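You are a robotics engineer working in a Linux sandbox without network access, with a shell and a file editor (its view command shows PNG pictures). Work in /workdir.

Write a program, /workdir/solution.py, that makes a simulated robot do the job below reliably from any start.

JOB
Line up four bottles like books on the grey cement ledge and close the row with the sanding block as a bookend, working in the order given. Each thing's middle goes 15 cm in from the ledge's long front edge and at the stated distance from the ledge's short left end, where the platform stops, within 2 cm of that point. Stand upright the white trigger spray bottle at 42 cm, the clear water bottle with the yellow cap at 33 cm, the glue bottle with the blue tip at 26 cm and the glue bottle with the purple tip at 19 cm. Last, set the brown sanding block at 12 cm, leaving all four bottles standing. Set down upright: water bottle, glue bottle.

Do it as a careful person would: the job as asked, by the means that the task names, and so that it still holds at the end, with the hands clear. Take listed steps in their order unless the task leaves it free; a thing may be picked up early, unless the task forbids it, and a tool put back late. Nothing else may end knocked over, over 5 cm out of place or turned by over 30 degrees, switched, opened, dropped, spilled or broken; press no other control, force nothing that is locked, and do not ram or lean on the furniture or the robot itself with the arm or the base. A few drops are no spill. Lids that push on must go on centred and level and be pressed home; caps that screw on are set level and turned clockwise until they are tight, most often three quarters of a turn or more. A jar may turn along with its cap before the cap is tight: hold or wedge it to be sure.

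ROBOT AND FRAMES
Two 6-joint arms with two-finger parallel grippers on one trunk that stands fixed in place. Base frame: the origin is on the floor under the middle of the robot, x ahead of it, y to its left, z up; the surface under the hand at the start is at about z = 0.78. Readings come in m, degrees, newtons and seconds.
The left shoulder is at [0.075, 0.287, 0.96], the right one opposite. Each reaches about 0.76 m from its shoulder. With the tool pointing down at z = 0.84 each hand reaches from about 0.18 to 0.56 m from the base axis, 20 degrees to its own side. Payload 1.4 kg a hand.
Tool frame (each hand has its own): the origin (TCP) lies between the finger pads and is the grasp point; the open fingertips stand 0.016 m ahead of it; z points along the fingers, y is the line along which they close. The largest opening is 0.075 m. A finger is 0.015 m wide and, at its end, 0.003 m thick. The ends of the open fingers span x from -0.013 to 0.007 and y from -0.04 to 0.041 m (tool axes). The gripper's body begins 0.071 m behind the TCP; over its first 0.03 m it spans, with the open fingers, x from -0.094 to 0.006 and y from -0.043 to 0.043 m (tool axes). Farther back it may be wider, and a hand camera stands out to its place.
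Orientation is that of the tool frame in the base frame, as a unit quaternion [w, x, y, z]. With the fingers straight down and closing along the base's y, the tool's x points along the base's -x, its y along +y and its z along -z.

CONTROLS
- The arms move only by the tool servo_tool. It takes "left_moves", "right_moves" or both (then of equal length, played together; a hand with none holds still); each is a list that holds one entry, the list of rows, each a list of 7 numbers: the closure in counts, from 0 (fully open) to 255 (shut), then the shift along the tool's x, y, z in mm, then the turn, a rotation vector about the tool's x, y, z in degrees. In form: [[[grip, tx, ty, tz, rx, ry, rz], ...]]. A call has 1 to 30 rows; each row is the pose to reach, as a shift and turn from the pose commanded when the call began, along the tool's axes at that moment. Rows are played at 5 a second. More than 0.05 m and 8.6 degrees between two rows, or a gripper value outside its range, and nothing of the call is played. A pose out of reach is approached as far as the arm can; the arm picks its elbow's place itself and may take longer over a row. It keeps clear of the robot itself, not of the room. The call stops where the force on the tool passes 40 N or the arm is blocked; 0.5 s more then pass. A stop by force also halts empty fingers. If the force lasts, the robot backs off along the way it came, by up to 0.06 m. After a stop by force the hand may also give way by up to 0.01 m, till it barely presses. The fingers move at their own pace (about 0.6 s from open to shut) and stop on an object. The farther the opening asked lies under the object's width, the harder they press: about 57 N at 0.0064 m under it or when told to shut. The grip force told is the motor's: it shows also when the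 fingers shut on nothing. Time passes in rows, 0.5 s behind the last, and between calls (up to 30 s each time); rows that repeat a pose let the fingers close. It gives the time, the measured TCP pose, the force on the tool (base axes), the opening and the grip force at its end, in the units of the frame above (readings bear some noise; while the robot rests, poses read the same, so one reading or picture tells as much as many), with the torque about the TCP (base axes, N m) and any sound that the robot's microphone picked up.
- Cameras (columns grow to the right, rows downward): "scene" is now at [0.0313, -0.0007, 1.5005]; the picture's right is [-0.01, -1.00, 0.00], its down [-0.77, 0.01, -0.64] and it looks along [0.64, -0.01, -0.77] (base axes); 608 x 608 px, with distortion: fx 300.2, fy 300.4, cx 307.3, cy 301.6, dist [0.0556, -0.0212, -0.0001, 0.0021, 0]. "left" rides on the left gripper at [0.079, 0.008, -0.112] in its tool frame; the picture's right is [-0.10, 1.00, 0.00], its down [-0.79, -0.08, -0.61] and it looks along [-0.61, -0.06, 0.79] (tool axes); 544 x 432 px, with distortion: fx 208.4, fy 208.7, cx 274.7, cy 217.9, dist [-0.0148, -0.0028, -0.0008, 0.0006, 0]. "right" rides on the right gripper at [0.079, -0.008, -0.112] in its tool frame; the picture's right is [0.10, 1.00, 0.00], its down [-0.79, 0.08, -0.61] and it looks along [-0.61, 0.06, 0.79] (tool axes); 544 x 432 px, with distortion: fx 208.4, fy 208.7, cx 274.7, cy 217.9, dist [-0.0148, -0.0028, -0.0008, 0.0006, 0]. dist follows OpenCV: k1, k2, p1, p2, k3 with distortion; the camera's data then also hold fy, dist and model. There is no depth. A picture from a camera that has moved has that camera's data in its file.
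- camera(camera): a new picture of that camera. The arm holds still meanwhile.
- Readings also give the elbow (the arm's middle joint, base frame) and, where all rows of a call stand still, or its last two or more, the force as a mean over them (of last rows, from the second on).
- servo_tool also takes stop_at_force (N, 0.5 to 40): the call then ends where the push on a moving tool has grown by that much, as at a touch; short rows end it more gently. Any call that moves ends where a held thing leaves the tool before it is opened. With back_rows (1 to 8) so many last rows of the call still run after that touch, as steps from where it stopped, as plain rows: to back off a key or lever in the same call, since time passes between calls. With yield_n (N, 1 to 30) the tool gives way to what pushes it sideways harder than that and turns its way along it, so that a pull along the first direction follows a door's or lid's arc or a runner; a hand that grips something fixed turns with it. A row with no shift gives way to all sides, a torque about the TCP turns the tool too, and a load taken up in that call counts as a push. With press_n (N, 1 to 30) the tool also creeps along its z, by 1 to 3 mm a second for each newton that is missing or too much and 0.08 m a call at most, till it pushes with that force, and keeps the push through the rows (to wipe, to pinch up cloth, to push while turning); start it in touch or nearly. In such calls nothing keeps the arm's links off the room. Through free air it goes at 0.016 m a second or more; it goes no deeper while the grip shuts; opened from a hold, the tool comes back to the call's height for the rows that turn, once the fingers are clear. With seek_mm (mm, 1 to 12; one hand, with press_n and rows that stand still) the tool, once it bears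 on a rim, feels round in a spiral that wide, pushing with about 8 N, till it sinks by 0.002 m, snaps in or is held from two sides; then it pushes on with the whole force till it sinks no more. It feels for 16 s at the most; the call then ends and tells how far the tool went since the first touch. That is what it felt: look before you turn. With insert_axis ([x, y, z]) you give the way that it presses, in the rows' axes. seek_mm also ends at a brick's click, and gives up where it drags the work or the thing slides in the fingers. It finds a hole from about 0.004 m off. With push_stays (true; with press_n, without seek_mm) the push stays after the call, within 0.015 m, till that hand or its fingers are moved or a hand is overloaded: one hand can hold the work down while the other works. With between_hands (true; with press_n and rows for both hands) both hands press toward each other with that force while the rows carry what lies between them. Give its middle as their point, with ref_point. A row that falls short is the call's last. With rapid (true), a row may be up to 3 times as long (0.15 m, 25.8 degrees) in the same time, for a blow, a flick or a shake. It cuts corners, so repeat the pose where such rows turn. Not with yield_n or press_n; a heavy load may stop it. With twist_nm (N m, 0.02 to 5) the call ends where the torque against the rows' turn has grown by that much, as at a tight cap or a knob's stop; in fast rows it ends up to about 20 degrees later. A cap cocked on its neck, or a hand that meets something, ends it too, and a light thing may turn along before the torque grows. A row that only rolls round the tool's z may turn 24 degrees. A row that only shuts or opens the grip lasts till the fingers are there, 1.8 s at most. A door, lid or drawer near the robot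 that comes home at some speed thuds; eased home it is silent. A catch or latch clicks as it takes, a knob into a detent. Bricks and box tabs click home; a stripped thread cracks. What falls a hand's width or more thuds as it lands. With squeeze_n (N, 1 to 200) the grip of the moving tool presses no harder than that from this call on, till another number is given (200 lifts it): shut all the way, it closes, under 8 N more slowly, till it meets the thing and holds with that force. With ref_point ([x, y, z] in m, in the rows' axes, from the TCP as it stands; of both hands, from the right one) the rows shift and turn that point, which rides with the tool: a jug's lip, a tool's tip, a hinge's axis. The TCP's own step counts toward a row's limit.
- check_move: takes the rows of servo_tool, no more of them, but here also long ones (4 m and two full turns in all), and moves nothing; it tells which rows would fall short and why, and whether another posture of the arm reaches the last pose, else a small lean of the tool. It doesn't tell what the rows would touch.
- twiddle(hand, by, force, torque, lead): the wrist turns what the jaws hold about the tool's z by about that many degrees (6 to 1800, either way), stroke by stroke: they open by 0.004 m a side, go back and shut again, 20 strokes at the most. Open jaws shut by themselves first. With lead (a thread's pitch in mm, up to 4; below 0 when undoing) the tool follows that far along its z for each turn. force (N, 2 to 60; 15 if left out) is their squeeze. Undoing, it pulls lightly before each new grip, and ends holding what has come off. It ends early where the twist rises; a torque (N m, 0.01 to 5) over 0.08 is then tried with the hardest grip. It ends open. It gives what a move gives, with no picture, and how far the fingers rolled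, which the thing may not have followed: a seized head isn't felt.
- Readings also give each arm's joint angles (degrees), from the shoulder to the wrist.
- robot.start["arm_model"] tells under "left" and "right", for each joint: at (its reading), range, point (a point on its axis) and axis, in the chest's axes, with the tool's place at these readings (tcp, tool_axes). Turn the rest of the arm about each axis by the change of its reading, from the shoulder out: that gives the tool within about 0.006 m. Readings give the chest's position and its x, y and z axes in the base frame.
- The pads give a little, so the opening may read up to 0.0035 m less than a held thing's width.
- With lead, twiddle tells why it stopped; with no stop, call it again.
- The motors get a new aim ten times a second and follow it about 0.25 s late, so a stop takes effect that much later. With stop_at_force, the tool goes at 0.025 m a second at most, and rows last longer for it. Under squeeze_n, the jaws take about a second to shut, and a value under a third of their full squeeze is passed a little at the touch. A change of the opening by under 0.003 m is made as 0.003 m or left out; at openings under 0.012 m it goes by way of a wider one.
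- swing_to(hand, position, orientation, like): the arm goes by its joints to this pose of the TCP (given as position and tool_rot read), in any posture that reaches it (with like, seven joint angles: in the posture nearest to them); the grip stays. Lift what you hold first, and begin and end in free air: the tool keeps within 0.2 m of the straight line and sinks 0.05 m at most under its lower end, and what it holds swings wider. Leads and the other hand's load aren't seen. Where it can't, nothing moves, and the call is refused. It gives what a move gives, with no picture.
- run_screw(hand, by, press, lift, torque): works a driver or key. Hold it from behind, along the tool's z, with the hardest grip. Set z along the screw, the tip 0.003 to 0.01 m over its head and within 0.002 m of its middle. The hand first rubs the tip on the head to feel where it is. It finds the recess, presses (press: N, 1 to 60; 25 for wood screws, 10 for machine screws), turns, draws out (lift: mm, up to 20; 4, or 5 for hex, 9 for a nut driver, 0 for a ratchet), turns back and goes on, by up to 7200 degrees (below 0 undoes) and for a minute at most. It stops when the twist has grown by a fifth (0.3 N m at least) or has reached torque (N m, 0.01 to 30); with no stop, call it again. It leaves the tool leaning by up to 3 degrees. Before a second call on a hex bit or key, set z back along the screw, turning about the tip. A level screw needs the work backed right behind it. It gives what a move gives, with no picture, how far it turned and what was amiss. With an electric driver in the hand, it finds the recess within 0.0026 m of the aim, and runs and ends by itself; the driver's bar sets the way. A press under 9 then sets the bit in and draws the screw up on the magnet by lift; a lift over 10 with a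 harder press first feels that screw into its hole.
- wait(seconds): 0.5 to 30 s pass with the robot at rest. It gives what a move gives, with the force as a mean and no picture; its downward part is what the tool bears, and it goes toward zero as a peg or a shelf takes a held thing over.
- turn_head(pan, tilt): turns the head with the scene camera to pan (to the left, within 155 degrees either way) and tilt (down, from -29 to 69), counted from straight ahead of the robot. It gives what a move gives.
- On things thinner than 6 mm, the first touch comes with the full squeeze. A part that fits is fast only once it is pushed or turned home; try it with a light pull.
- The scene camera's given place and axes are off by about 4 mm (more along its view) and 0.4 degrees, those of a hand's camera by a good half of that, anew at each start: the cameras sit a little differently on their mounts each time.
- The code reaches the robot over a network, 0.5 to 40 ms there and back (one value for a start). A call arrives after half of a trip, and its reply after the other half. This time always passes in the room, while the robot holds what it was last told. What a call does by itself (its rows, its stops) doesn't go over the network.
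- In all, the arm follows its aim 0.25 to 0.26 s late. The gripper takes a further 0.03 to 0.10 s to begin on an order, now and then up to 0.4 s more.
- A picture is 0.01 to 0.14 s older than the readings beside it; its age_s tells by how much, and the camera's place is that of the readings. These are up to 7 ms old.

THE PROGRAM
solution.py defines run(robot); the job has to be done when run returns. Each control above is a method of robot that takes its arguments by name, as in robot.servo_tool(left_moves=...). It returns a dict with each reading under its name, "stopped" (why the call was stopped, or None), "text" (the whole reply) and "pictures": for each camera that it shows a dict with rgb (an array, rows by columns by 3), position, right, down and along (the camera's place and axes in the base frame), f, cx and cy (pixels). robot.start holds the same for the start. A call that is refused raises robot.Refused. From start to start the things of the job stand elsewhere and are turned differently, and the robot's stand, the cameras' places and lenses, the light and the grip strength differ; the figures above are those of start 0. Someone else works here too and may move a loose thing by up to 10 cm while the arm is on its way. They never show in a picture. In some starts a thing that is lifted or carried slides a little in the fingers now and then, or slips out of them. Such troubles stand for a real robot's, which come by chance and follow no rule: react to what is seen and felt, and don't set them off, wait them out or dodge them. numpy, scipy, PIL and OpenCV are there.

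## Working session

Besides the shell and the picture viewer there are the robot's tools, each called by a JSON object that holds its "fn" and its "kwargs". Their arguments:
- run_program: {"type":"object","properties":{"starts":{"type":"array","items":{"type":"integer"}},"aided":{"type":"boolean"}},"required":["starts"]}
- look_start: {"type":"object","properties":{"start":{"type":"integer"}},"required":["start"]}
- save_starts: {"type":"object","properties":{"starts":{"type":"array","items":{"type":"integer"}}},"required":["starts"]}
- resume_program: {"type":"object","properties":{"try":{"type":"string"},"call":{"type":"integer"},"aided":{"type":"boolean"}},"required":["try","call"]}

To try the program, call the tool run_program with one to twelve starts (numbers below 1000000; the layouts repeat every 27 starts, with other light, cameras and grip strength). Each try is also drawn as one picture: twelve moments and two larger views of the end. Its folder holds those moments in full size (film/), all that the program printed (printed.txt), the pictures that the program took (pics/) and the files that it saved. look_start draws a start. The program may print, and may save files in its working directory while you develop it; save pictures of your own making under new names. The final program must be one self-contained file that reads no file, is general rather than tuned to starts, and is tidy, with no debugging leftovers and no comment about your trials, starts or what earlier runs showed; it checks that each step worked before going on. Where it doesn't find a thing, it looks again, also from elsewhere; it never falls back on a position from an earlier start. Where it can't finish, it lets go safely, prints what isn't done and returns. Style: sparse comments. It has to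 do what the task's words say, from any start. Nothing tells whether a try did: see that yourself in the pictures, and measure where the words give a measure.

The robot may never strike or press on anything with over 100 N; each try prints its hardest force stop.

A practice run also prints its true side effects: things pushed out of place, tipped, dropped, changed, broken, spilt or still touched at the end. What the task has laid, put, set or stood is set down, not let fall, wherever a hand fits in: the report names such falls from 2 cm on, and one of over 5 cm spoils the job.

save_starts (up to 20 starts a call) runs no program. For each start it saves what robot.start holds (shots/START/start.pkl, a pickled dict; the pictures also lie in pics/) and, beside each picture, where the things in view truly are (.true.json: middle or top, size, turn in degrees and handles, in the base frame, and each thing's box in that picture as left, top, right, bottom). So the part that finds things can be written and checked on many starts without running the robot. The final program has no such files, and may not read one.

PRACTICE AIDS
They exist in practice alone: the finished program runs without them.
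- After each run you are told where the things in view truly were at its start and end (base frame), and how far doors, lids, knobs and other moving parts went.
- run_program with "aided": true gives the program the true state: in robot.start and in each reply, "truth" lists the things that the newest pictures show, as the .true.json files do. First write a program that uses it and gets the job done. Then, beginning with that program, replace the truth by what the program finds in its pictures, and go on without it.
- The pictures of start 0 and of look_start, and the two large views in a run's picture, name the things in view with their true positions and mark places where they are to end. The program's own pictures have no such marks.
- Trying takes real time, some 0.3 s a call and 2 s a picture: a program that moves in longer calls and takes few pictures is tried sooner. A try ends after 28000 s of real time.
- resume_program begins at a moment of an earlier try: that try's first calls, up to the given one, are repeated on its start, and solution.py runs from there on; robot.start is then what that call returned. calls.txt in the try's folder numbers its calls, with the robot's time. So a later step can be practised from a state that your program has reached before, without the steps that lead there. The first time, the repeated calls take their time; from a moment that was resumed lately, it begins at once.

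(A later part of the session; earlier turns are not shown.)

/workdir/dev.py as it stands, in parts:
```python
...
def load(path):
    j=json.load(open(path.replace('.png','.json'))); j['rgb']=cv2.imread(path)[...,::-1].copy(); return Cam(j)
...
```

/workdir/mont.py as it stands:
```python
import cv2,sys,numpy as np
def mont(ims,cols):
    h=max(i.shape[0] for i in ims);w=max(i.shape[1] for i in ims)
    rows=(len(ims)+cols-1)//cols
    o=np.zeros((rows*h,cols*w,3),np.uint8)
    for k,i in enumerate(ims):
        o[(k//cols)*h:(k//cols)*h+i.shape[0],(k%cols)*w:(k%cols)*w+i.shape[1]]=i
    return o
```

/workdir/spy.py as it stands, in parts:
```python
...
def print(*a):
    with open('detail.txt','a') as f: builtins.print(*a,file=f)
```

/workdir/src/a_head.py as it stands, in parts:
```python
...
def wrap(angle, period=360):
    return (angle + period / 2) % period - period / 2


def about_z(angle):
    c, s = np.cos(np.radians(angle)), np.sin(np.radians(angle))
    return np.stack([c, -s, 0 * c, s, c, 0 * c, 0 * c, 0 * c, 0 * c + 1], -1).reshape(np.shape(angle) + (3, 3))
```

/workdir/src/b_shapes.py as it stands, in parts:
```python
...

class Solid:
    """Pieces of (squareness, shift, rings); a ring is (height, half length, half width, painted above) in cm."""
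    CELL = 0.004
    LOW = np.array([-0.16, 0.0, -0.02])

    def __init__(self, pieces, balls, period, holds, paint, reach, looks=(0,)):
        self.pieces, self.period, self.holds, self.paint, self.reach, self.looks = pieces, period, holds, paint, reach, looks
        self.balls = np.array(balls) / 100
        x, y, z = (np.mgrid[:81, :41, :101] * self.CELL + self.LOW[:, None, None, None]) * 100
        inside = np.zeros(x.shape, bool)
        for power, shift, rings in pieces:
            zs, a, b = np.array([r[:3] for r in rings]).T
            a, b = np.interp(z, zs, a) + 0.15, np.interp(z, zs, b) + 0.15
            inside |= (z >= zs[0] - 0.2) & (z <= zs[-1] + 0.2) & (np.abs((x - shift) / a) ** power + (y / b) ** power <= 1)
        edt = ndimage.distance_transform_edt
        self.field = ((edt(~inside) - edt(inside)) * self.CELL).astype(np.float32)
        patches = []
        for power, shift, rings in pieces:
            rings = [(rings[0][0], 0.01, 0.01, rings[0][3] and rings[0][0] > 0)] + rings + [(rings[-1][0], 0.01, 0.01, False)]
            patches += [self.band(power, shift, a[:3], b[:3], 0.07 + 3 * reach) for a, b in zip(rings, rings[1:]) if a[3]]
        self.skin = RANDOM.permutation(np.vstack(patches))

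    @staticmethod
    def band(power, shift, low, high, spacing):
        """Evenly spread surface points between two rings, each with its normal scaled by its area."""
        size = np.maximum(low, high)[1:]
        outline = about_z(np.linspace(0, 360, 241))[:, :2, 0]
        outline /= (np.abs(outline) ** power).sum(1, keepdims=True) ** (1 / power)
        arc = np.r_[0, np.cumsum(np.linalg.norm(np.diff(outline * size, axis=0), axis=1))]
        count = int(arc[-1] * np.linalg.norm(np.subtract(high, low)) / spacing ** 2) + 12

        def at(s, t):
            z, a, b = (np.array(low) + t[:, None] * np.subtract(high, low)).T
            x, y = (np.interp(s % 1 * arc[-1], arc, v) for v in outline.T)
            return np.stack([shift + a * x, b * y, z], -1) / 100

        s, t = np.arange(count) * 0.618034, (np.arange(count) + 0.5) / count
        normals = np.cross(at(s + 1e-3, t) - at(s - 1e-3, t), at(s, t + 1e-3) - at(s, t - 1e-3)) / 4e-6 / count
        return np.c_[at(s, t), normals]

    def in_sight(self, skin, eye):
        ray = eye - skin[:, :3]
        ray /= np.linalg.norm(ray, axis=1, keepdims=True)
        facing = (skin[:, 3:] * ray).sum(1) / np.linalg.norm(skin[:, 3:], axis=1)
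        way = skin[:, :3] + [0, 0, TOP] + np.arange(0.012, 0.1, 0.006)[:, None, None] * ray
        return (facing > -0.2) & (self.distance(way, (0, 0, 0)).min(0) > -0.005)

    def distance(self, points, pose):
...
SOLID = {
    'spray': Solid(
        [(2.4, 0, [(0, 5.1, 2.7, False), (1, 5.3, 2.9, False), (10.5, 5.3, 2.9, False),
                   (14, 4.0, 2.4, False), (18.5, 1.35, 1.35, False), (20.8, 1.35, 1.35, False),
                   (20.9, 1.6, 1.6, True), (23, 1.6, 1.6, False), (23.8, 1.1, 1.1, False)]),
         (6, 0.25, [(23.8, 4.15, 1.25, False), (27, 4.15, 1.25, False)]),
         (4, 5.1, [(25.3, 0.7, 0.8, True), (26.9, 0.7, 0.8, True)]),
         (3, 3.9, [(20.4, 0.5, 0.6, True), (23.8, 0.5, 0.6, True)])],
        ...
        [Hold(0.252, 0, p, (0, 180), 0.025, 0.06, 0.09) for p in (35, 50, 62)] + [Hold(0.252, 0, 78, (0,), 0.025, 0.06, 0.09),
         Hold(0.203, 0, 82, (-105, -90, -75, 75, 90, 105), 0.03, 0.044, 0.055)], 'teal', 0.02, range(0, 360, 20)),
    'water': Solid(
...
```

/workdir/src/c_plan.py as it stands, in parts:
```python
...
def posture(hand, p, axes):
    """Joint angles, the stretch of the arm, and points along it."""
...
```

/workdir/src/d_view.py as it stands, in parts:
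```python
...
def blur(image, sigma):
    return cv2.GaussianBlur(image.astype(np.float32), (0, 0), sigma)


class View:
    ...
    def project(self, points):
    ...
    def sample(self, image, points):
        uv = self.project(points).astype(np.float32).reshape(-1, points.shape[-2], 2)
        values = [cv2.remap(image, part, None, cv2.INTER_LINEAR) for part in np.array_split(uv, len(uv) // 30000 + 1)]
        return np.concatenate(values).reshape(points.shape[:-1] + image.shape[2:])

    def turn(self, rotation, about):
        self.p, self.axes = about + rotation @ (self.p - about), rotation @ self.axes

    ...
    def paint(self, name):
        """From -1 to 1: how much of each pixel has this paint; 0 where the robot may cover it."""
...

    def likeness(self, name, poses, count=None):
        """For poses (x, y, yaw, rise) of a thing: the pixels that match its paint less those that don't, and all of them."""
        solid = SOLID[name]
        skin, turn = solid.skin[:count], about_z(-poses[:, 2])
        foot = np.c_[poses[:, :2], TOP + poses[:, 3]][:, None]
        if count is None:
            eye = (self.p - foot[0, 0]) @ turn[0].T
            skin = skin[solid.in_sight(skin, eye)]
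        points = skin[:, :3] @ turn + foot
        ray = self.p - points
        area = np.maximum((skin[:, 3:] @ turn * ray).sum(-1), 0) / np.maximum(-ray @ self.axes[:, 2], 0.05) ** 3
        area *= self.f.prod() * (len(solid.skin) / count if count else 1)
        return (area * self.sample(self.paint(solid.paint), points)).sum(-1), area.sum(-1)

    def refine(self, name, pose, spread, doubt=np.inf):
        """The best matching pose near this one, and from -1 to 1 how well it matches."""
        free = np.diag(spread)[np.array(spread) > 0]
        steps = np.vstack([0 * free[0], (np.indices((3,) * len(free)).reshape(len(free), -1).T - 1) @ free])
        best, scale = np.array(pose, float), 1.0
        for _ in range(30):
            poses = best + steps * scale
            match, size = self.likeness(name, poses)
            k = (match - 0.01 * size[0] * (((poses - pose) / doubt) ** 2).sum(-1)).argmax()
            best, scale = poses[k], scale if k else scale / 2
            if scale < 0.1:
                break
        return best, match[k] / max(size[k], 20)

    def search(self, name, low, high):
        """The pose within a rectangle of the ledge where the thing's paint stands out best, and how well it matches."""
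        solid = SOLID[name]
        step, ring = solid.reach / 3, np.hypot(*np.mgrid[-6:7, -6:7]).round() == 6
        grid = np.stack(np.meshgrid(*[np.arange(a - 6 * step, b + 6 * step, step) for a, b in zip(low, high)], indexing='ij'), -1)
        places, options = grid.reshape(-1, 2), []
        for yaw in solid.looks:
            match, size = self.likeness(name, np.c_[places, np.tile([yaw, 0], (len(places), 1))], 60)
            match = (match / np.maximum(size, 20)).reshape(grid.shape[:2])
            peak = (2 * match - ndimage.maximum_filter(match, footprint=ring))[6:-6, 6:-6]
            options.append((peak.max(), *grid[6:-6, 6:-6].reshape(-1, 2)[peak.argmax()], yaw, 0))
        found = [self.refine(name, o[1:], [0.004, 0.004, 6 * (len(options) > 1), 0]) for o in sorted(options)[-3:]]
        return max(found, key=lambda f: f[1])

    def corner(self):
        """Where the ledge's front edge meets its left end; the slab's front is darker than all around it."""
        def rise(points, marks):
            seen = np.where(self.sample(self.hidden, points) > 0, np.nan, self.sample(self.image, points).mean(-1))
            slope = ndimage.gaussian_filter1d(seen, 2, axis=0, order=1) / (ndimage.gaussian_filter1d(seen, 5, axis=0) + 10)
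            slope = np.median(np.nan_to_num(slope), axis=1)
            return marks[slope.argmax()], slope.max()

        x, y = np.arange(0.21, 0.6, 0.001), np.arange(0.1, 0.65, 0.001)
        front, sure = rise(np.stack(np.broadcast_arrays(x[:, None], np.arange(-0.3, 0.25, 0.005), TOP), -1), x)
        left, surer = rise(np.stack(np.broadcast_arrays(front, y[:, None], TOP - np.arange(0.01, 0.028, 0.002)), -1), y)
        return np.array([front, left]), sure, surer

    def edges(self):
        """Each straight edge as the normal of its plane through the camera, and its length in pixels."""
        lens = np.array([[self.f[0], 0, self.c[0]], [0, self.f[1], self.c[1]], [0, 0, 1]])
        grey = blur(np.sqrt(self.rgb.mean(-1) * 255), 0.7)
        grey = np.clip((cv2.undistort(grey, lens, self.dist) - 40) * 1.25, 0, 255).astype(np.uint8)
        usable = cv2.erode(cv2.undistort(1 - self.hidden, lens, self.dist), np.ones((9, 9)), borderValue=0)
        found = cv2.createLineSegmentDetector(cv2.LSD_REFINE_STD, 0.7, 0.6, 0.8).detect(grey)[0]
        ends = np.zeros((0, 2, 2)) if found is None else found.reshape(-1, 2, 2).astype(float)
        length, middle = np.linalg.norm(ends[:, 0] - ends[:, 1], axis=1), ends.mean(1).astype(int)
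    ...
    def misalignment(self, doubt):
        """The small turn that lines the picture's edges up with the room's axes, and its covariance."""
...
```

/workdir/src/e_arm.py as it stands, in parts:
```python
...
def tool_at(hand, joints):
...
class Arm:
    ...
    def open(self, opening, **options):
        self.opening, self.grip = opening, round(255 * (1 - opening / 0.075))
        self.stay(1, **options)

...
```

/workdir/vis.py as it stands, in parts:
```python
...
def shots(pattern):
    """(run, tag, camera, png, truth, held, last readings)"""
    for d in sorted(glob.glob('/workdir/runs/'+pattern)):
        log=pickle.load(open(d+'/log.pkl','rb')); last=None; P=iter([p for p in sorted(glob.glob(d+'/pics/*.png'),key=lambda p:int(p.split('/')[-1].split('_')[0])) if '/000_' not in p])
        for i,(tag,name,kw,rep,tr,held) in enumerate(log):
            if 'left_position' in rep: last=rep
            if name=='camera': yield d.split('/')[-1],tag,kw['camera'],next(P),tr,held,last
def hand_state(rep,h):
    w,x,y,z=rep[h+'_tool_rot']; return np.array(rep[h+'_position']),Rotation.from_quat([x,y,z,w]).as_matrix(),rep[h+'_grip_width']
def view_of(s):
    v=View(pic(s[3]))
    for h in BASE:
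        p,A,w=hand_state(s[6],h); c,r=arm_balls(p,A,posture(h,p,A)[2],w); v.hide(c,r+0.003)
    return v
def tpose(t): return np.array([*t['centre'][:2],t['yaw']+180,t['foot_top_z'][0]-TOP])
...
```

View /workdir/v/a.png

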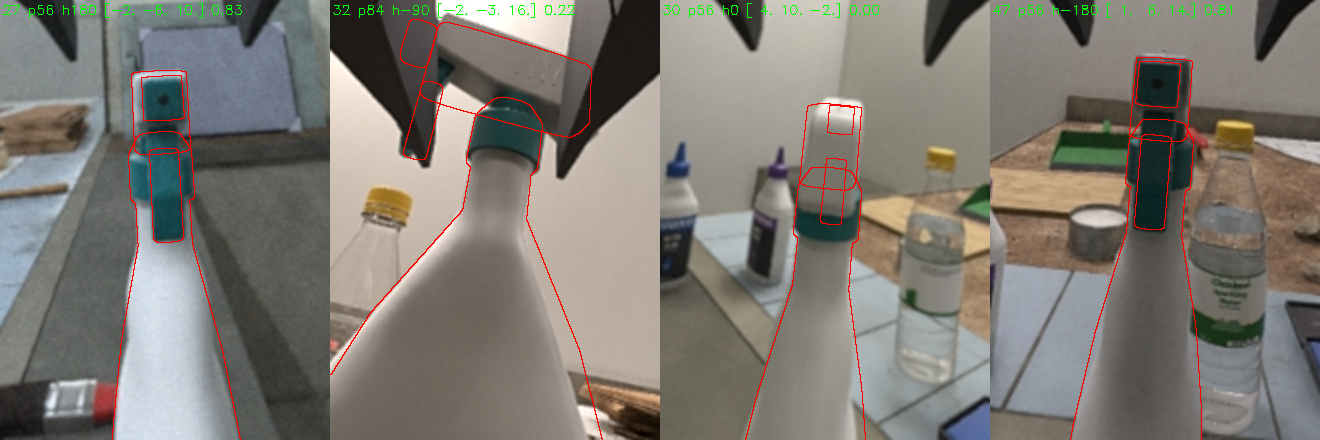

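```bash
cd /workdir; python - <<'E'
s=open('src/b_shapes.py').read()
s=s.replace("""         (4, 5.1,""","""         (6, -2.7, [(22.6, 1.2, 1.25, False), (23.8, 1.2, 1.25, False)]),
         (4, 5.1,""")
s=s.replace("(20.9, 1.6, 1.6, True), (23, 1.6, 1.6, False), (23.8, 1.1, 1.1, False)","(20.9, 1.6, 1.6, True), (22.7, 1.6, 1.6, True), (22.8, 1.0, 1.0, True), (23.8, 1.0, 1.0, False)")
open('src/b_shapes.py','w').write(s)
E
cat > t18.py <<'E'
from vis import *
D=[]
MID={'spray':.23,'water':.206,'blue':.145,'purple':.145,'block':.02}
for pat in ['009_*','010_*']:
  S=list(shots(pat)); last=None
  for i,s in enumerate(S):
    if s[2]=='scene': continue
    if s[5]: last=s[5]
    n=last if s[1]=='out' else s[5] or next((t[5] for t in S[i:i+4] if t[5] and t[0]==s[0]),None)
    if not n: continue
    p,A,w=hand_state(s[6],s[2]); v=view_of(s); p0,A0=v.p.copy(),v.axes.copy()
    t,C=v.misalignment(3); v.turn(Rotation.from_rotvec(t).as_matrix(),p)
    T=tpose(s[4][n]); rec=dict(run=s[0],hand=s[2],tag=s[1],n=n,q=posture(s[2],p,A)[0],p=p,A=A,t=t,C=C,cp=p0,cA=A0,T=T,png=s[3],tilt=s[4][n]['tilt'])
    if s[1] in('pre','at','out'):
        q,m=v.refine(n,T,[.004,.004,0,.004],np.array([.006,.006,1,.006]))
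        seen=np.array([q[0],q[1],TOP+q[3]+MID[n]]); rec.update(m=m,ray=(seen-v.p)@v.axes,true=np.array([T[0],T[1],TOP+T[3]+MID[n]]))
    D.append(rec)
pickle.dump(D,open('L3.pkl','wb')); print(len(D))
E
time python t18.py
```

```text
565
real	1m13.312s
user	1m13.927s
sys	0m1.295s
```

```bash
cd /workdir; cat > t19.py <<'E'
from vis import *
D=pickle.load(open('L3.pkl','rb'))
def Jac(r):
    p,A=tool_at(r['hand'],r['q']+0.01*np.eye(7,6))
    Jp=(p[:6]-p[6]).T/0.01; Jr=Rotation.from_matrix(A[:6]@A[6].T).as_rotvec().T/0.01; return Jp,Jr
def rows(r,extra):
    """linear measurement: params = 6 joint offsets(deg), 3 cam rot (deg, tool), 3 cam pos (mm, tool)"""
    Jp,Jr=Jac(r); A=r['A']; Jc=np.c_[Jr,np.radians(A),0*A]
    Ci=np.linalg.inv(r['C'])-np.eye(3)/np.radians(3)**2; t=np.linalg.solve(Ci+1e-3*np.eye(3),np.linalg.solve(r['C'],r['t']))
    W=np.linalg.cholesky(np.linalg.inv(np.linalg.inv(Ci+1e-3*np.eye(3))+np.eye(3)*np.radians(.25)**2)).T
    out=[(W@Jc,W@t,'r')]
    if r.get('m',0)>0.45 and r['tilt']<2:
        d=r['cA']@r['ray']; seen=r['cp']+d; e=r['true']-seen
        sk=lambda a: np.array([[0,a[2],-a[1]],[-a[2],0,a[0]],[a[1],-a[0],0]])
        H=np.c_[Jp+sk(seen-r['p'])@Jr,sk(d)@np.radians(A),A/1000]
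        lat=np.cross(d,[0,0,1]); lat/=np.linalg.norm(lat); up=np.cross(lat,d); up/=np.linalg.norm(up); B=np.array([lat,up])/0.002
        out.append((B@H,B@e,'p'))
    return out
if __name__=='__main__':
  res={'r':[],'p':[]}; raw=[]; X=[]
  for key in sorted({(r['run'],r['hand']) for r in D}):
    R=[(r,x) for r in D if (r['run'],r['hand'])==key and r['tag'] in('pre','at','out') for x in rows(r,0)]
    if len(R)<8: continue
    P=np.diag(1/np.array([2.5]*6+[.25]*3+[2]*3)**2); x=np.zeros(12); w=np.ones(len(R))
    for it in range(10):
        x=np.linalg.solve(P+sum(k*H.T@H for k,(r,(H,y,_)) in zip(w,R)),sum(k*H.T@y for k,(r,(H,y,_)) in zip(w,R)))
        w=np.array([1/(1+((y-H@x)**2).mean()/4) for r,(H,y,_) in R])
    e=np.array([(y-H@x)*2 for r,(H,y,k) in R if k=='p']); er=np.array([np.sqrt(((y-H@x)**2).mean()) for r,(H,y,k) in R if k=='r'])
    print(key[0][4:],key[1][0],len(e),x[:6].round(1),x[6:].round(1),'pos rms',np.sqrt((e**2).mean(0)).round(1),'rot chi',np.median(er).round(1)); X.append(x)
  X=np.array(X); print(X.mean(0).round(1),X.std(0).round(1)); print(np.corrcoef(X[:,:6].T).round(1))
E
python t19.py | cut -c1-170
```

```text
start27 l 24 [ 0.9  1.  -1.   1.8 -1.5  0.1] [-0.5  0.1 -0.   1.8  0.6 -0.1] pos rms [1.  1.9] rot chi 1.0
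start32 l 17 [-0.3  2.3 -2.5  3.8  0.4 -0.7] [-0.3 -0.  -0.1 -0.4  2.9 -0.6] pos rms [2.3 1.8] rot chi 0.6
start32 r 3 [-0.3  2.6 -1.9  3.3 -1.   1.6] [ 0.  -0.7 -0.  -0.6  0.9 -0.1] pos rms [1.2 0.4] rot chi 3.2
start30 l 15 [ 0.7  1.4 -1.4  2.9 -2.3 -2.7] [-0.4  0.2 -0.1  0.1  3.9  0.4] pos rms [1.3 1.4] rot chi 0.6
start30 r 7 [ 0.1 -1.   1.8 -2.8 -0.1 -0.6] [-0.  -0.6 -0.  -0.1  1.2  0.1] pos rms [2.1 2.2] rot chi 0.9
start33 l 17 [-0.4 -1.3  1.6 -2.3  1.4 -1.3] [-0.4 -0.1  0.2 -0.2 -4.2  0.2] pos rms [0.9 1.1] rot chi 0.7
start33 r 3 [ 0.2  0.4  0.3 -0.6 -1.   0.3] [ 0.1 -0.3 -0.1  0.   1.5 -0.1] pos rms [0.6 1.4] rot chi 1.4
start35 l 18 [ 0.2  0.3 -0.4  1.2 -0.8  0.9] [-0.2 -0.1 -0.   0.4  1.   0.4] pos rms [1.1 0.8] rot chi 0.6
start35 r 3 [-0.  -0.5  1.5 -2.4  0.1  0.2] [ 0.1 -0.3 -0.   0.4  0.7  0.2] pos rms [0.9 2. ] rot chi 1.3
start40 l 19 [ 0.4  0.3  0.1  0.5 -1.2 -2.4] [ 0.  -0.1 -0.   0.3  1.8 -0.2] pos rms [1.2 1. ] rot chi 0.6
start40 r 2 [-0.1  1.8 -0.8  1.9 -1.  -0.9] [-0.3 -0.4  0.1 -0.2 -2.8 -0. ] pos rms [2.1 1.5] rot chi 1.6
start42 l 21 [ 0.1  0.6 -0.6  0.6  0.3 -0.7] [-0.2 -0.1  0.1  1.3 -1.4 -0.3] pos rms [1. 1.] rot chi 0.9
start47 l 17 [-0.   0.5 -0.3  0.8 -0.1 -1.5] [-0.  -0.1  0.   0.6  0.2 -0.1] pos rms [1.1 0.9] rot chi 0.6
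start47 r 5 [-0.8  1.5 -0.7  2.7  1.2 -2.5] [-0.2 -0.3  0.1  0.1 -2.5  0.3] pos rms [1.4 1.7] rot chi 1.1
start50 l 32 [ 0.5  1.1 -0.7  2.9 -2.7 -2.5] [-0.  -0.5 -0.1  2.2  5.   0.3] pos rms [1.2 1.2] rot chi 0.8
[ 0.1  0.7 -0.3  1.  -0.5 -0.8 -0.2 -0.2 -0.   0.4  0.6  0. ] [0.4 1.1 1.2 2.1 1.1 1.3 0.2 0.2 0.1 0.8 2.4 0.3]
[[ 1.  -0.1 -0.1  0.  -0.8 -0.1]
 [-0.1  1.  -0.9  0.9 -0.3  0. ]
 [-0.1 -0.9  1.  -1.   0.3 -0. ]
 [ 0.   0.9 -1.   1.  -0.4 -0.2]
 [-0.8 -0.3  0.3 -0.4  1.   0.1]
 [-0.1  0.  -0.  -0.2  0.1  1. ]]
```

```bash
cd /workdir; python - <<'E'
s=open('src/d_view.py').read()
a=s.index("    def search(self"); b=s.index("    def corner(self")
s=s[:a]+'''    def search(self, name, low, high):
        """The pose within a rectangle of the ledge where the thing's paint stands out best, and how well it does."""
        solid = SOLID[name]
        step, ring = solid.reach / 3, np.hypot(*np.mgrid[-6:7, -6:7]).round() == 6
        grid = np.stack(np.meshgrid(*[np.arange(a - 6 * step, b + 6 * step, step) for a, b in zip(low, high)], indexing='ij'), -1)
        places, options = grid.reshape(-1, 2), []
        for yaw in solid.looks:
            match, size = self.likeness(name, np.c_[places, np.tile([yaw, 0], (len(places), 1))], 60)
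            match = (match / np.maximum(size, 20)).reshape(grid.shape[:2])
            around = np.maximum(ndimage.maximum_filter(match, footprint=ring), 0)
            i, j = np.add(np.unravel_index((match - around)[6:-6, 6:-6].argmax(), np.subtract(match.shape, 12)), 6)
            options.append((match[i, j] - around[i, j], around[i, j], [*grid[i, j], yaw, 0]))
        found = []
        for _, around, pose in sorted(options)[-4:]:
            pose, match, size = self.refine(name, pose, [0.004, 0.004, 6 * (len(options) > 1), 0])
            found.append(((match - around) * size, list(pose), match - around))
        return np.array(max(found)[1]), max(found)[2]

    def outline(self, name, pose):
        """From 0 to 1: how much of the thing's outline shows as an edge."""
        hull = cv2.convexHull(self.project(SOLID[name].trunk @ about_z(-pose[2]) + [*pose[:2], TOP]).astype(np.float32))[:, 0]
        hull = np.vstack([hull, hull[:1]])
        arc = np.r_[0, np.cumsum(np.linalg.norm(np.diff(hull, axis=0), axis=1))]
        line = np.stack([np.interp(np.linspace(0, arc[-1], 120), arc, v) for v in hull.T], -1)
        across = np.gradient(line, axis=0)[:, ::-1] * [1, -1]
        across /= np.linalg.norm(across, axis=1, keepdims=True) + 1e-9
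        a, b = cv2.remap(self.image, np.stack([line + across * 0.8, line - across * 0.8]).astype(np.float32), None, cv2.INTER_LINEAR)
        return np.tanh(np.linalg.norm(a - b, axis=1) / (a + b + 40).mean(-1) / 0.35).mean()

    def turn_of(self, name, pose):
        yaws = np.arange(0, 180, 7.5)
        fits = [max(self.outline(name, (pose[0] + dx, pose[1] + dy, yaw)) for dx in (-0.002, 0.002) for dy in (-0.001, 0.001)) for yaw in yaws]
        return yaws[ndimage.gaussian_filter1d(fits, 1, mode='wrap').argmax()], fits

'''+s[b:]
s=s.replace('''and from -1 to 1 how well it matches."""''','''from -1 to 1 how well it matches, and its size in pixels."""''').replace("return best, match[k] / max(size[k], 20)","return best, match[k] / max(size[k], 20), size[k]")
open('src/d_view.py','w').write(s)
s=open('src/b_shapes.py').read()
s=s.replace('''        self.skin = RANDOM.permutation(np.vstack(patches))
''','''        self.skin = RANDOM.permutation(np.vstack(patches))
        power, _, rings = pieces[0]
        self.trunk = np.vstack([np.c_[oval(power, 37) * (a, b), np.full(37, z)] for z, a, b, painted in rings if z < 0.76 * rings[-1][0] or not z]) / 100
''')
s=s.replace('''        outline = about_z(np.linspace(0, 360, 241))[:, :2, 0]
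        outline /= (np.abs(outline) ** power).sum(1, keepdims=True) ** (1 / power)
''','''        outline = oval(power, 241)
''')
s=s.replace('''class Solid:''','''def oval(power, count):
    points = about_z(np.linspace(0, 360, count))[:, :2, 0]
    return points / (np.abs(points) ** power).sum(1, keepdims=True) ** (1 / power)


class Solid:''')
open('src/b_shapes.py','w').write(s)
E
cat > t20.py <<'E'
from vis import *
E={n:[] for n in ROW}; ims=[]; done=set()
for s in shots('0[01][09]_*'):
    if s[1]!='survey': continue
    v=view_of(s); t,C=v.misalignment(0.5); v.turn(Rotation.from_rotvec(t).as_matrix(),v.p); c=v.corner()[0]
    for n in ROW:
        T=tpose(s[4][n]); key=(s[0],n,*T[:3].round(2))
        if key in done or s[4][n]['tilt']>3: continue
        done.add(key)
        p,q=v.search(n,c+[0,-0.85],c+[0.5,0])
        if n in('blue','purple'): p[2],f=v.turn_of(n,p)
        e=np.r_[(p[:2]-T[:2])*1000,wrap(p[2]-T[2],SOLID[n].period)*(n!='water'),q]; E[n].append(e)
        if abs(e[:2]).max()>12 or abs(e[2])>14 or q<0.4:
            print(s[0],n,T.round(2),e.round(2))
            u=v.project(np.array([*T[:2],TOP+{'spray':.15,'block':0}.get(n,.09)])).astype(int)-40; im=cv2.resize(v.rgb[u[1]:u[1]+80,u[0]:u[0]+80,::-1],None,fx=3,fy=3,interpolation=cv2.INTER_CUBIC); outline(v,n,p,im,3,u); ims.append(im)
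for n in E: e=np.array(E[n]); print(n,len(e),np.median(e,0).round(2),e.std(0).round(2),e[:,3].min().round(2))
cv2.imwrite('v/a.png',mont(ims[:24],6))
E
time python t20.py 2>&1 | tail -40
```

```text
009_start27 blue [ 5.8e-01 -1.0e-02  9.0e+01  0.0e+00] [ 7.   -3.5  22.5   0.73]
009_start27 purple [ 0.58  0.1  90.    0.  ] [ 7.   -3.   30.    0.73]
009_start27 spray [ 4.50e-01 -6.00e-02  1.79e+02  0.00e+00] [ 6.67 -9.67 -6.    0.38]
009_start32 blue [ 6.8e-01 -1.0e-02  9.0e+01  0.0e+00] [-6.    5.   30.    0.63]
009_start32 purple [ 0.68  0.1  90.    0.  ] [-6.    4.   45.    0.62]
009_start32 purple [ 0.63  0.16 75.    0.  ] [ -4.     4.   -90.     0.68]
009_start32 purple [5.30e-01 1.60e-01 3.58e+02 0.00e+00] [-4.    2.5  32.    0.69]
010_start28 purple [ 0.58  0.15 90.    0.  ] [ 0.5  1.  45.   0.7]
010_start30 spray [ 0.5  -0.11  0.    0.  ] [127.33   1.33 -20.    -0.73]
010_start30 purple [ 0.58  0.11 61.    0.  ] [ 7.5   5.5  74.    0.76]
010_start33 blue [6.8e-01 4.0e-02 9.0e+01 0.0e+00] [  2.     3.5  -15.     0.56]
010_start33 purple [ 0.68  0.15 90.    0.  ] [ 1.5  3.5 45.   0.6]
010_start33 spray [ 5.40e-01 -1.00e-02  1.79e+02  0.00e+00] [-1.   -4.   -3.    0.28]
010_start33 purple [ 0.57  0.25 74.    0.  ] [  2.     3.   -51.5    0.65]
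010_start35 blue [ 6.3e-01 -1.0e-02  9.0e+01  0.0e+00] [ -5.    1.5 -37.5   0.6]
010_start35 purple [ 0.63  0.1  90.    0.  ] [-4.5   0.   45.    0.65]
010_start35 spray [ 4.90e-01 -6.00e-02  1.79e+02  0.00e+00] [-3.   -5.   -7.    0.38]
010_start40 blue [ 6.8e-01 -6.0e-02  9.0e+01  0.0e+00] [ 2.5   2.5  15.    0.64]
010_start40 purple [6.8e-01 5.0e-02 8.9e+01 0.0e+00] [-0.5   1.   31.    0.66]
010_start42 blue [ 5.8e-01 -1.0e-02  9.0e+01  0.0e+00] [-1.    2.   22.5   0.72]
010_start42 purple [ 0.58  0.1  90.    0.  ] [-1.5  2.  37.5  0.7]
010_start42 spray [ 4.20e-01 -6.00e-02  1.79e+02  0.00e+00] [-0.67 -2.33 -3.    0.33]
010_start42 spray [ 4.40e-01 -6.00e-02  1.79e+02  0.00e+00] [ 2.   -2.33 -5.    0.37]
010_start47 blue [ 6.8e-01 -1.0e-02  9.0e+01  0.0e+00] [ 9.5   0.5  22.5   0.62]
010_start47 purple [ 0.68  0.1  90.    0.  ] [ 9.5   1.5  30.    0.65]
010_start47 spray [ 5.20e-01 -6.00e-02  1.79e+02  0.00e+00] [6.   1.   1.   0.31]
010_start47 purple [ 0.63  0.16 75.    0.  ] [ 7.    4.5  52.5   0.69]
010_start50 blue [6.3e-01 4.0e-02 9.0e+01 0.0e+00] [ 1.5  -1.   37.5   0.61]
010_start50 purple [ 0.63  0.15 90.    0.  ] [ 3.   -0.5  45.    0.66]
010_start50 spray [ 4.80e-01 -2.00e-02  1.79e+02  0.00e+00] [-10.    -0.33  -3.     0.12]
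010_start50 spray [  0.49   0.   177.     0.  ] [-7.33  2.    3.    0.1 ]
010_start50 spray [  0.49   0.   176.     0.  ] [-9.   -0.33  4.    0.08]
010_start50 spray [  0.49   0.   178.     0.  ] [-10.67  -0.33   2.     0.08]
spray 25 [ 0.5  -0.33 -1.5   0.45] [25.6   2.92  4.6   0.3 ] -0.73
water 21 [1.   2.5  0.   0.79] [4.98 2.74 0.   0.03] 0.74
blue 27 [1.5  1.5  0.   0.72] [ 4.55  2.83 14.34  0.08] 0.56
purple 27 [1.   1.5  7.5  0.69] [ 4.43  2.67 32.96  0.05] 0.6
block 24 [0.67 2.   0.   0.93] [3.16 3.32 1.16 0.06] 0.71
real	1m24.671s
user	1m24.105s
sys	0m2.583s
```

View /workdir/v/a.png

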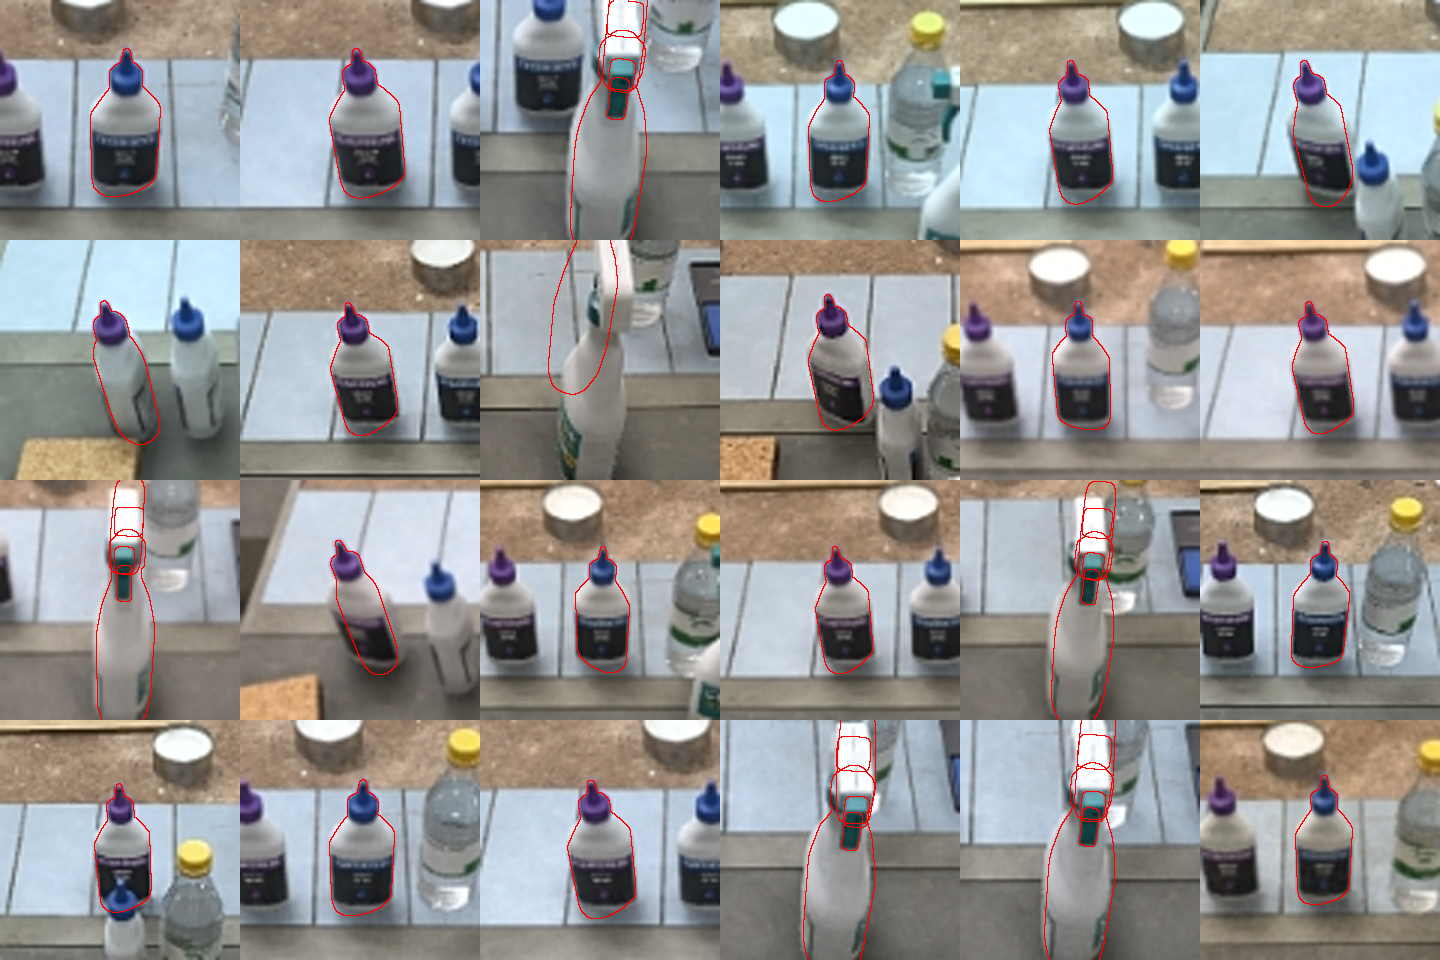

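```bash
cd /workdir; python - <<'E'
s=open('src/d_view.py').read()
a=s.index("    def likeness(self"); b=s.index("    def corner(self")
s=s[:a]+'''    def painted(self, name):
        """A cue: points on a thing, and a test of whether the picture agrees with them."""
        return SOLID[name].skin, lambda points: self.sample(self.paint(SOLID[name].paint), points)

    def likeness(self, cues, poses, count=None):
        """For poses (x, y, yaw, rise) of a thing: the pixels that agree less those that don't, and all of them."""
        turn, foot = about_z(-poses[:, 2]), np.c_[poses[:, :2], TOP + poses[:, 3]][:, None]
        match = size = 0
        for skin, agrees in cues:
            points = skin[:count, :3] @ turn + foot
            ray = self.p - points
            area = np.maximum((skin[:count, 3:] @ turn * ray).sum(-1), 0) / np.maximum(-ray @ self.axes[:, 2], 0.05) ** 3
            area *= self.f.prod() * len(skin) / points.shape[1]
            match, size = match + (area * agrees(points)).sum(-1), size + area.sum(-1)
        return match, np.maximum(size, 20)

    def refine(self, name, cues, pose, spread, doubt=np.inf):
        """The best matching pose near this one, from -1 to 1 how well it matches, and its size in pixels."""
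        free = np.diag(spread)[np.array(spread) > 0]
        steps = np.vstack([0 * free[0], (np.indices((3,) * len(free)).reshape(len(free), -1).T - 1) @ free])
        eye = about_z(-pose[2]) @ (self.p - [pose[0], pose[1], TOP + pose[3]])
        cues = [(SOLID[name].in_sight(skin, eye), agrees) for skin, agrees in cues]
        best, scale = np.array(pose, float), 1.0
        for _ in range(30):
            poses = best + steps * scale
            match, size = self.likeness(cues, poses)
            k = (match - 0.01 * size[0] * (((poses - pose) / doubt) ** 2).sum(-1)).argmax()
            best, scale = poses[k], scale if k else scale / 2
            if scale < 0.2:
                break
        return best, match[k] / size[k], size[k]

    def search(self, name, cues, low, high):
        """The pose within a rectangle of the ledge where the thing stands out best, and how well it does."""
        solid = SOLID[name]
        step, ring = solid.reach / 3, np.hypot(*np.mgrid[-6:7, -6:7]).round() == 6
        grid = np.stack(np.meshgrid(*[np.arange(a - 6 * step, b + 6 * step, step) for a, b in zip(low, high)], indexing='ij'), -1)
        places, options = grid.reshape(-1, 2), []
        for yaw in solid.looks:
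            match = np.divide(*self.likeness(cues, np.c_[places, np.tile([yaw, 0], (len(places), 1))], 80)).reshape(grid.shape[:2])
            around = np.maximum(ndimage.maximum_filter(match, footprint=ring), 0)
            i, j = np.add(np.unravel_index((match - around)[6:-6, 6:-6].argmax(), np.subtract(match.shape, 12)), 6)
            options.append((match[i, j] - around[i, j], around[i, j], [*grid[i, j], yaw, 0]))
        found = []
        for _, around, pose in sorted(options)[-6:]:
            pose, match, size = self.refine(name, cues, pose, [0.004, 0.004, 6 * (len(options) > 1), 0])
            found.append(((match - around) * size, list(pose), match - around))
        return np.array(max(found)[1]), max(found)[2]

'''+s[b:]
s=s.rstrip()+'''


class Ground:
    """The ledge as if seen from straight above, and what stands out from its bare stripes."""
    CELL, SHAPE = 0.002, (320, 480)

    def __init__(self, view, corner, things):
        self.eye, self.origin = view.p, corner - [0.02, self.CELL * self.SHAPE[1]]
        cells = np.indices(self.SHAPE)
        points = np.dstack([*(cells * self.CELL + self.origin[:, None, None]), np.full(self.SHAPE, TOP)])
        self.robot = view.sample(view.hidden, points) > 0
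        skipped = (self.robot | self.cover(things, 7))[..., None]

        def usual(values):
            values = np.where(skipped, 99 * (-1) ** cells[1, ..., None], values)[:, ::3]
            return np.repeat(ndimage.median_filter(values, (1, 61, 1), mode='mirror'), 3, axis=1)

        seen = np.log(blur(view.sample(view.image, points), 0.7) + 8)
        change = seen - usual(seen)
        light = change.mean(-1)
        contrast = np.maximum.reduce([light / 0.15, np.std(change, axis=-1) / 0.028, -light / 0.55])
        self.calm = np.clip(4 - 6 * blur(np.abs(usual(contrast[..., None])[..., 0]).clip(0, 1), 2), 0, 1)
        self.standing = np.clip(2 * contrast - 2, -1, 1) * self.calm * ~self.robot

    def cells(self, points):
        fall = (self.eye[2] - TOP) / (self.eye[2] - points[..., 2:])
        return (self.eye[:2] + (points - self.eye)[..., :2] * fall - self.origin) / self.CELL

    def cover(self, things, margin):
        mask = np.zeros(self.SHAPE, np.uint8)
        for name, pose in things.items():
            cells = self.cells(SOLID[name].body[:, :3] @ about_z(-pose[2]) + [*pose[:2], TOP]).round().astype(int)
            mask[tuple(cells.clip(0, np.subtract(self.SHAPE, 1)).T)] = 1
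        return cv2.dilate(mask, np.ones((margin, margin))) > 0

    def filled(self, name, things):
        """A cue: the thing's whole body stands out, where the others don't hide it."""
        evidence = (self.standing * ~self.cover({k: v for k, v in things.items() if k != name}, 3)).astype(np.float32)
        return SOLID[name].body, lambda points: cv2.remap(evidence, self.cells(points)[..., ::-1].astype(np.float32), None, cv2.INTER_LINEAR)
'''
open('src/d_view.py','w').write(s)
s=open('src/b_shapes.py').read()
a=s.index("        patches = []"); b=s.index("    @staticmethod")
s=s[:a]+'''        skin, body = [], []
        for power, shift, rings in pieces:
            rings = [(rings[0][0], 0.01, 0.01, rings[0][3] and rings[0][0] > 0)] + rings + [(rings[-1][0], 0.01, 0.01, False)]
            skin += [self.band(power, shift, a[:3], b[:3], 0.07 + 3 * reach) for a, b in zip(rings, rings[1:]) if a[3]]
            body += [self.band(power, shift, a[:3], b[:3], 0.3) for a, b in zip(rings, rings[1:])]
        self.skin, self.body = RANDOM.permutation(np.vstack(skin)), RANDOM.permutation(np.vstack(body))

'''+s[b:]
s=s.replace("return (facing > -0.2) & (self.distance(way, (0, 0, 0)).min(0) > -0.005)","return skin[(facing > -0.2) & (self.distance(way, (0, 0, 0)).min(0) > -0.005)]")
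s=s.replace("'teal', 0.02, range(0, 360, 20)","'teal', 0.035, range(0, 360, 20)")
open('src/b_shapes.py','w').write(s)
E
cat > t20.py <<'E'
from vis import *
import time
E={n:[] for n in ROW}; ims=[]; done=set(); G=[]; k=0; t0=time.time()
for s in shots('0[01][09]_*'):
    if s[1]!='survey': continue
    if s[0][-2:] in('50','28') and sum(d[0]==s[0] for d in done)>7: continue
    k+=1
    v=view_of(s); t,C=v.misalignment(0.5); v.turn(Rotation.from_rotvec(t).as_matrix(),v.p); c=v.corner()[0]
    F={n:v.search(n,[v.painted(n)],c+[0,-0.85],c+[0.5,0]) for n in ROW if n!='spray'}; th={n:F[n][0] for n in F}
    g=Ground(v,c,th); F['spray']=v.search('spray',[v.painted('spray'),g.filled('spray',th)],c+[0,-0.85],c+[0.5,0]); th['spray']=F['spray'][0]
    g=Ground(v,c,th)
    if k%6==1: G.append(((g.standing[::-1,::-1]+1)*127).astype(np.uint8)[...,None].repeat(3,-1))
    for n in ROW:
        T=tpose(s[4][n]); key=(s[0],n,*T[:3].round(2))
        if key in done or s[4][n]['tilt']>3: continue
        done.add(key); p,q=F[n]; b=0
        if n in('blue','purple'):
            P=np.tile(p,(36,1)); P[:,2]=np.arange(36)*5; m,sz=v.likeness([g.filled(n,th)],P); p=P[m.argmax()]; b=(m/sz).max()
        e=np.r_[(p[:2]-T[:2])*1000,wrap(p[2]-T[2],SOLID[n].period)*(n!='water'),q,b]; E[n].append(e)
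        if abs(e[:2]).max()>12 or abs(e[2])>14 or q<0.4:
            print(s[0],n,int(T[2]),e.round(2))
            u=v.project(np.array([*T[:2],TOP+{'spray':.15,'block':0}.get(n,.09)])).astype(int)-40; im=cv2.resize(v.rgb[u[1]:u[1]+80,u[0]:u[0]+80,::-1],None,fx=3,fy=3,interpolation=cv2.INTER_CUBIC); outline(v,n,p,im,3,u); ims.append(im)
print((time.time()-t0)/k)
for n in E: e=np.array(E[n]); print(n,len(e),np.median(e,0).round(2),e.std(0).round(2),e[:,3:].min(0).round(2))
cv2.imwrite('v/b.png',mont(G[:12],3))
if ims: cv2.imwrite('v/a.png',mont(ims[:24],6))
E
time python t20.py 2>&1 | tail -40
```

```text
010_start33 purple 90 [  1.     3.   -20.     0.6    0.97]
010_start33 spray 179 [ 1.   -2.33 -3.    0.27  0.  ]
010_start33 blue 360 [ 2.    3.   15.    0.75 -0.09]
010_start33 purple 74 [  2.     3.   -89.     0.65   0.76]
010_start33 purple 0 [ 0.    3.   25.    0.63  0.12]
010_start35 spray 90 [-2.67  0.33  3.    0.16  0.  ]
010_start35 blue 90 [ -5.     2.   -35.     0.6    0.82]
010_start35 purple 90 [ -4.     0.   -25.     0.65   0.97]
010_start35 spray 179 [-2.33  0.67 -1.5   0.3   0.  ]
010_start40 spray 90 [ -1.67   2.   151.5    0.33   0.  ]
010_start40 blue 90 [  2.     3.   -40.     0.63   0.51]
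010_start40 purple 90 [  3.     3.   -20.     0.65   0.97]
010_start40 blue 60 [ 2.    1.   80.    0.75  0.62]
010_start40 spray 145 [1.   0.   2.5  0.26 0.  ]
010_start40 purple 89 [ -1.     1.   -19.     0.66   0.81]
010_start40 purple 75 [ 1.    1.   70.    0.69  0.75]
010_start42 spray 90 [ -0.67   3.   -12.     0.38   0.  ]
010_start42 blue 90 [ -1.     2.   -30.     0.72   0.63]
010_start42 purple 90 [ -1.     2.   -15.     0.7    0.94]
010_start42 blue 60 [  1.     4.   -70.     0.75   0.61]
010_start42 spray 179 [-2.67  2.    1.    0.31  0.  ]
010_start42 spray 179 [2.   2.67 2.   0.29 0.  ]
010_start42 purple 0 [ 1.    1.   25.    0.76  0.22]
010_start47 spray 90 [ 8.   -3.67 -2.5   0.1   0.  ]
010_start47 blue 90 [  9.     1.   -35.     0.61   0.83]
010_start47 purple 90 [ 10.     2.   -20.     0.65   0.96]
010_start47 blue 45 [  5.     3.   -55.     0.69   0.58]
010_start47 spray 179 [5.67 2.   0.5  0.36 0.  ]
010_start47 spray 180 [ 7.33  0.   -2.5   0.36  0.  ]
010_start47 purple 360 [ 7.    3.   20.    0.7   0.17]
010_start50 spray 90 [-1.67 -3.   -5.5   0.2   0.  ]
010_start50 blue 90 [ 2.   -1.   45.    0.61  0.21]
010_start50 purple 90 [ 2.   -1.   60.    0.66  0.33]
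010_start50 spray 179 [-11.    -2.    -4.     0.14   0.  ]
3.8325863355471763
spray 22 [ 1.    0.5  -1.5   0.29  0.  ] [12.14  3.96 33.78  0.1   0.  ] [0.1 0. ]
water 21 [1.   2.   0.   0.79 0.  ] [4.94 2.79 0.   0.03 0.  ] [0.74 0.  ]
blue 27 [ 2.    2.   -6.    0.72  0.51] [ 4.57  2.92 34.83  0.08  0.3 ] [ 0.56 -0.09]
purple 27 [ 1.    2.   -5.    0.69  0.76] [ 4.48  2.67 28.77  0.05  0.32] [0.6  0.12]
block 24 [0.83 1.33 0.   0.93 0.  ] [3.15 3.3  1.15 0.05 0.  ] [0.71 0.  ]
real	5m11.311s
user	5m3.885s
sys	0m16.640s
```

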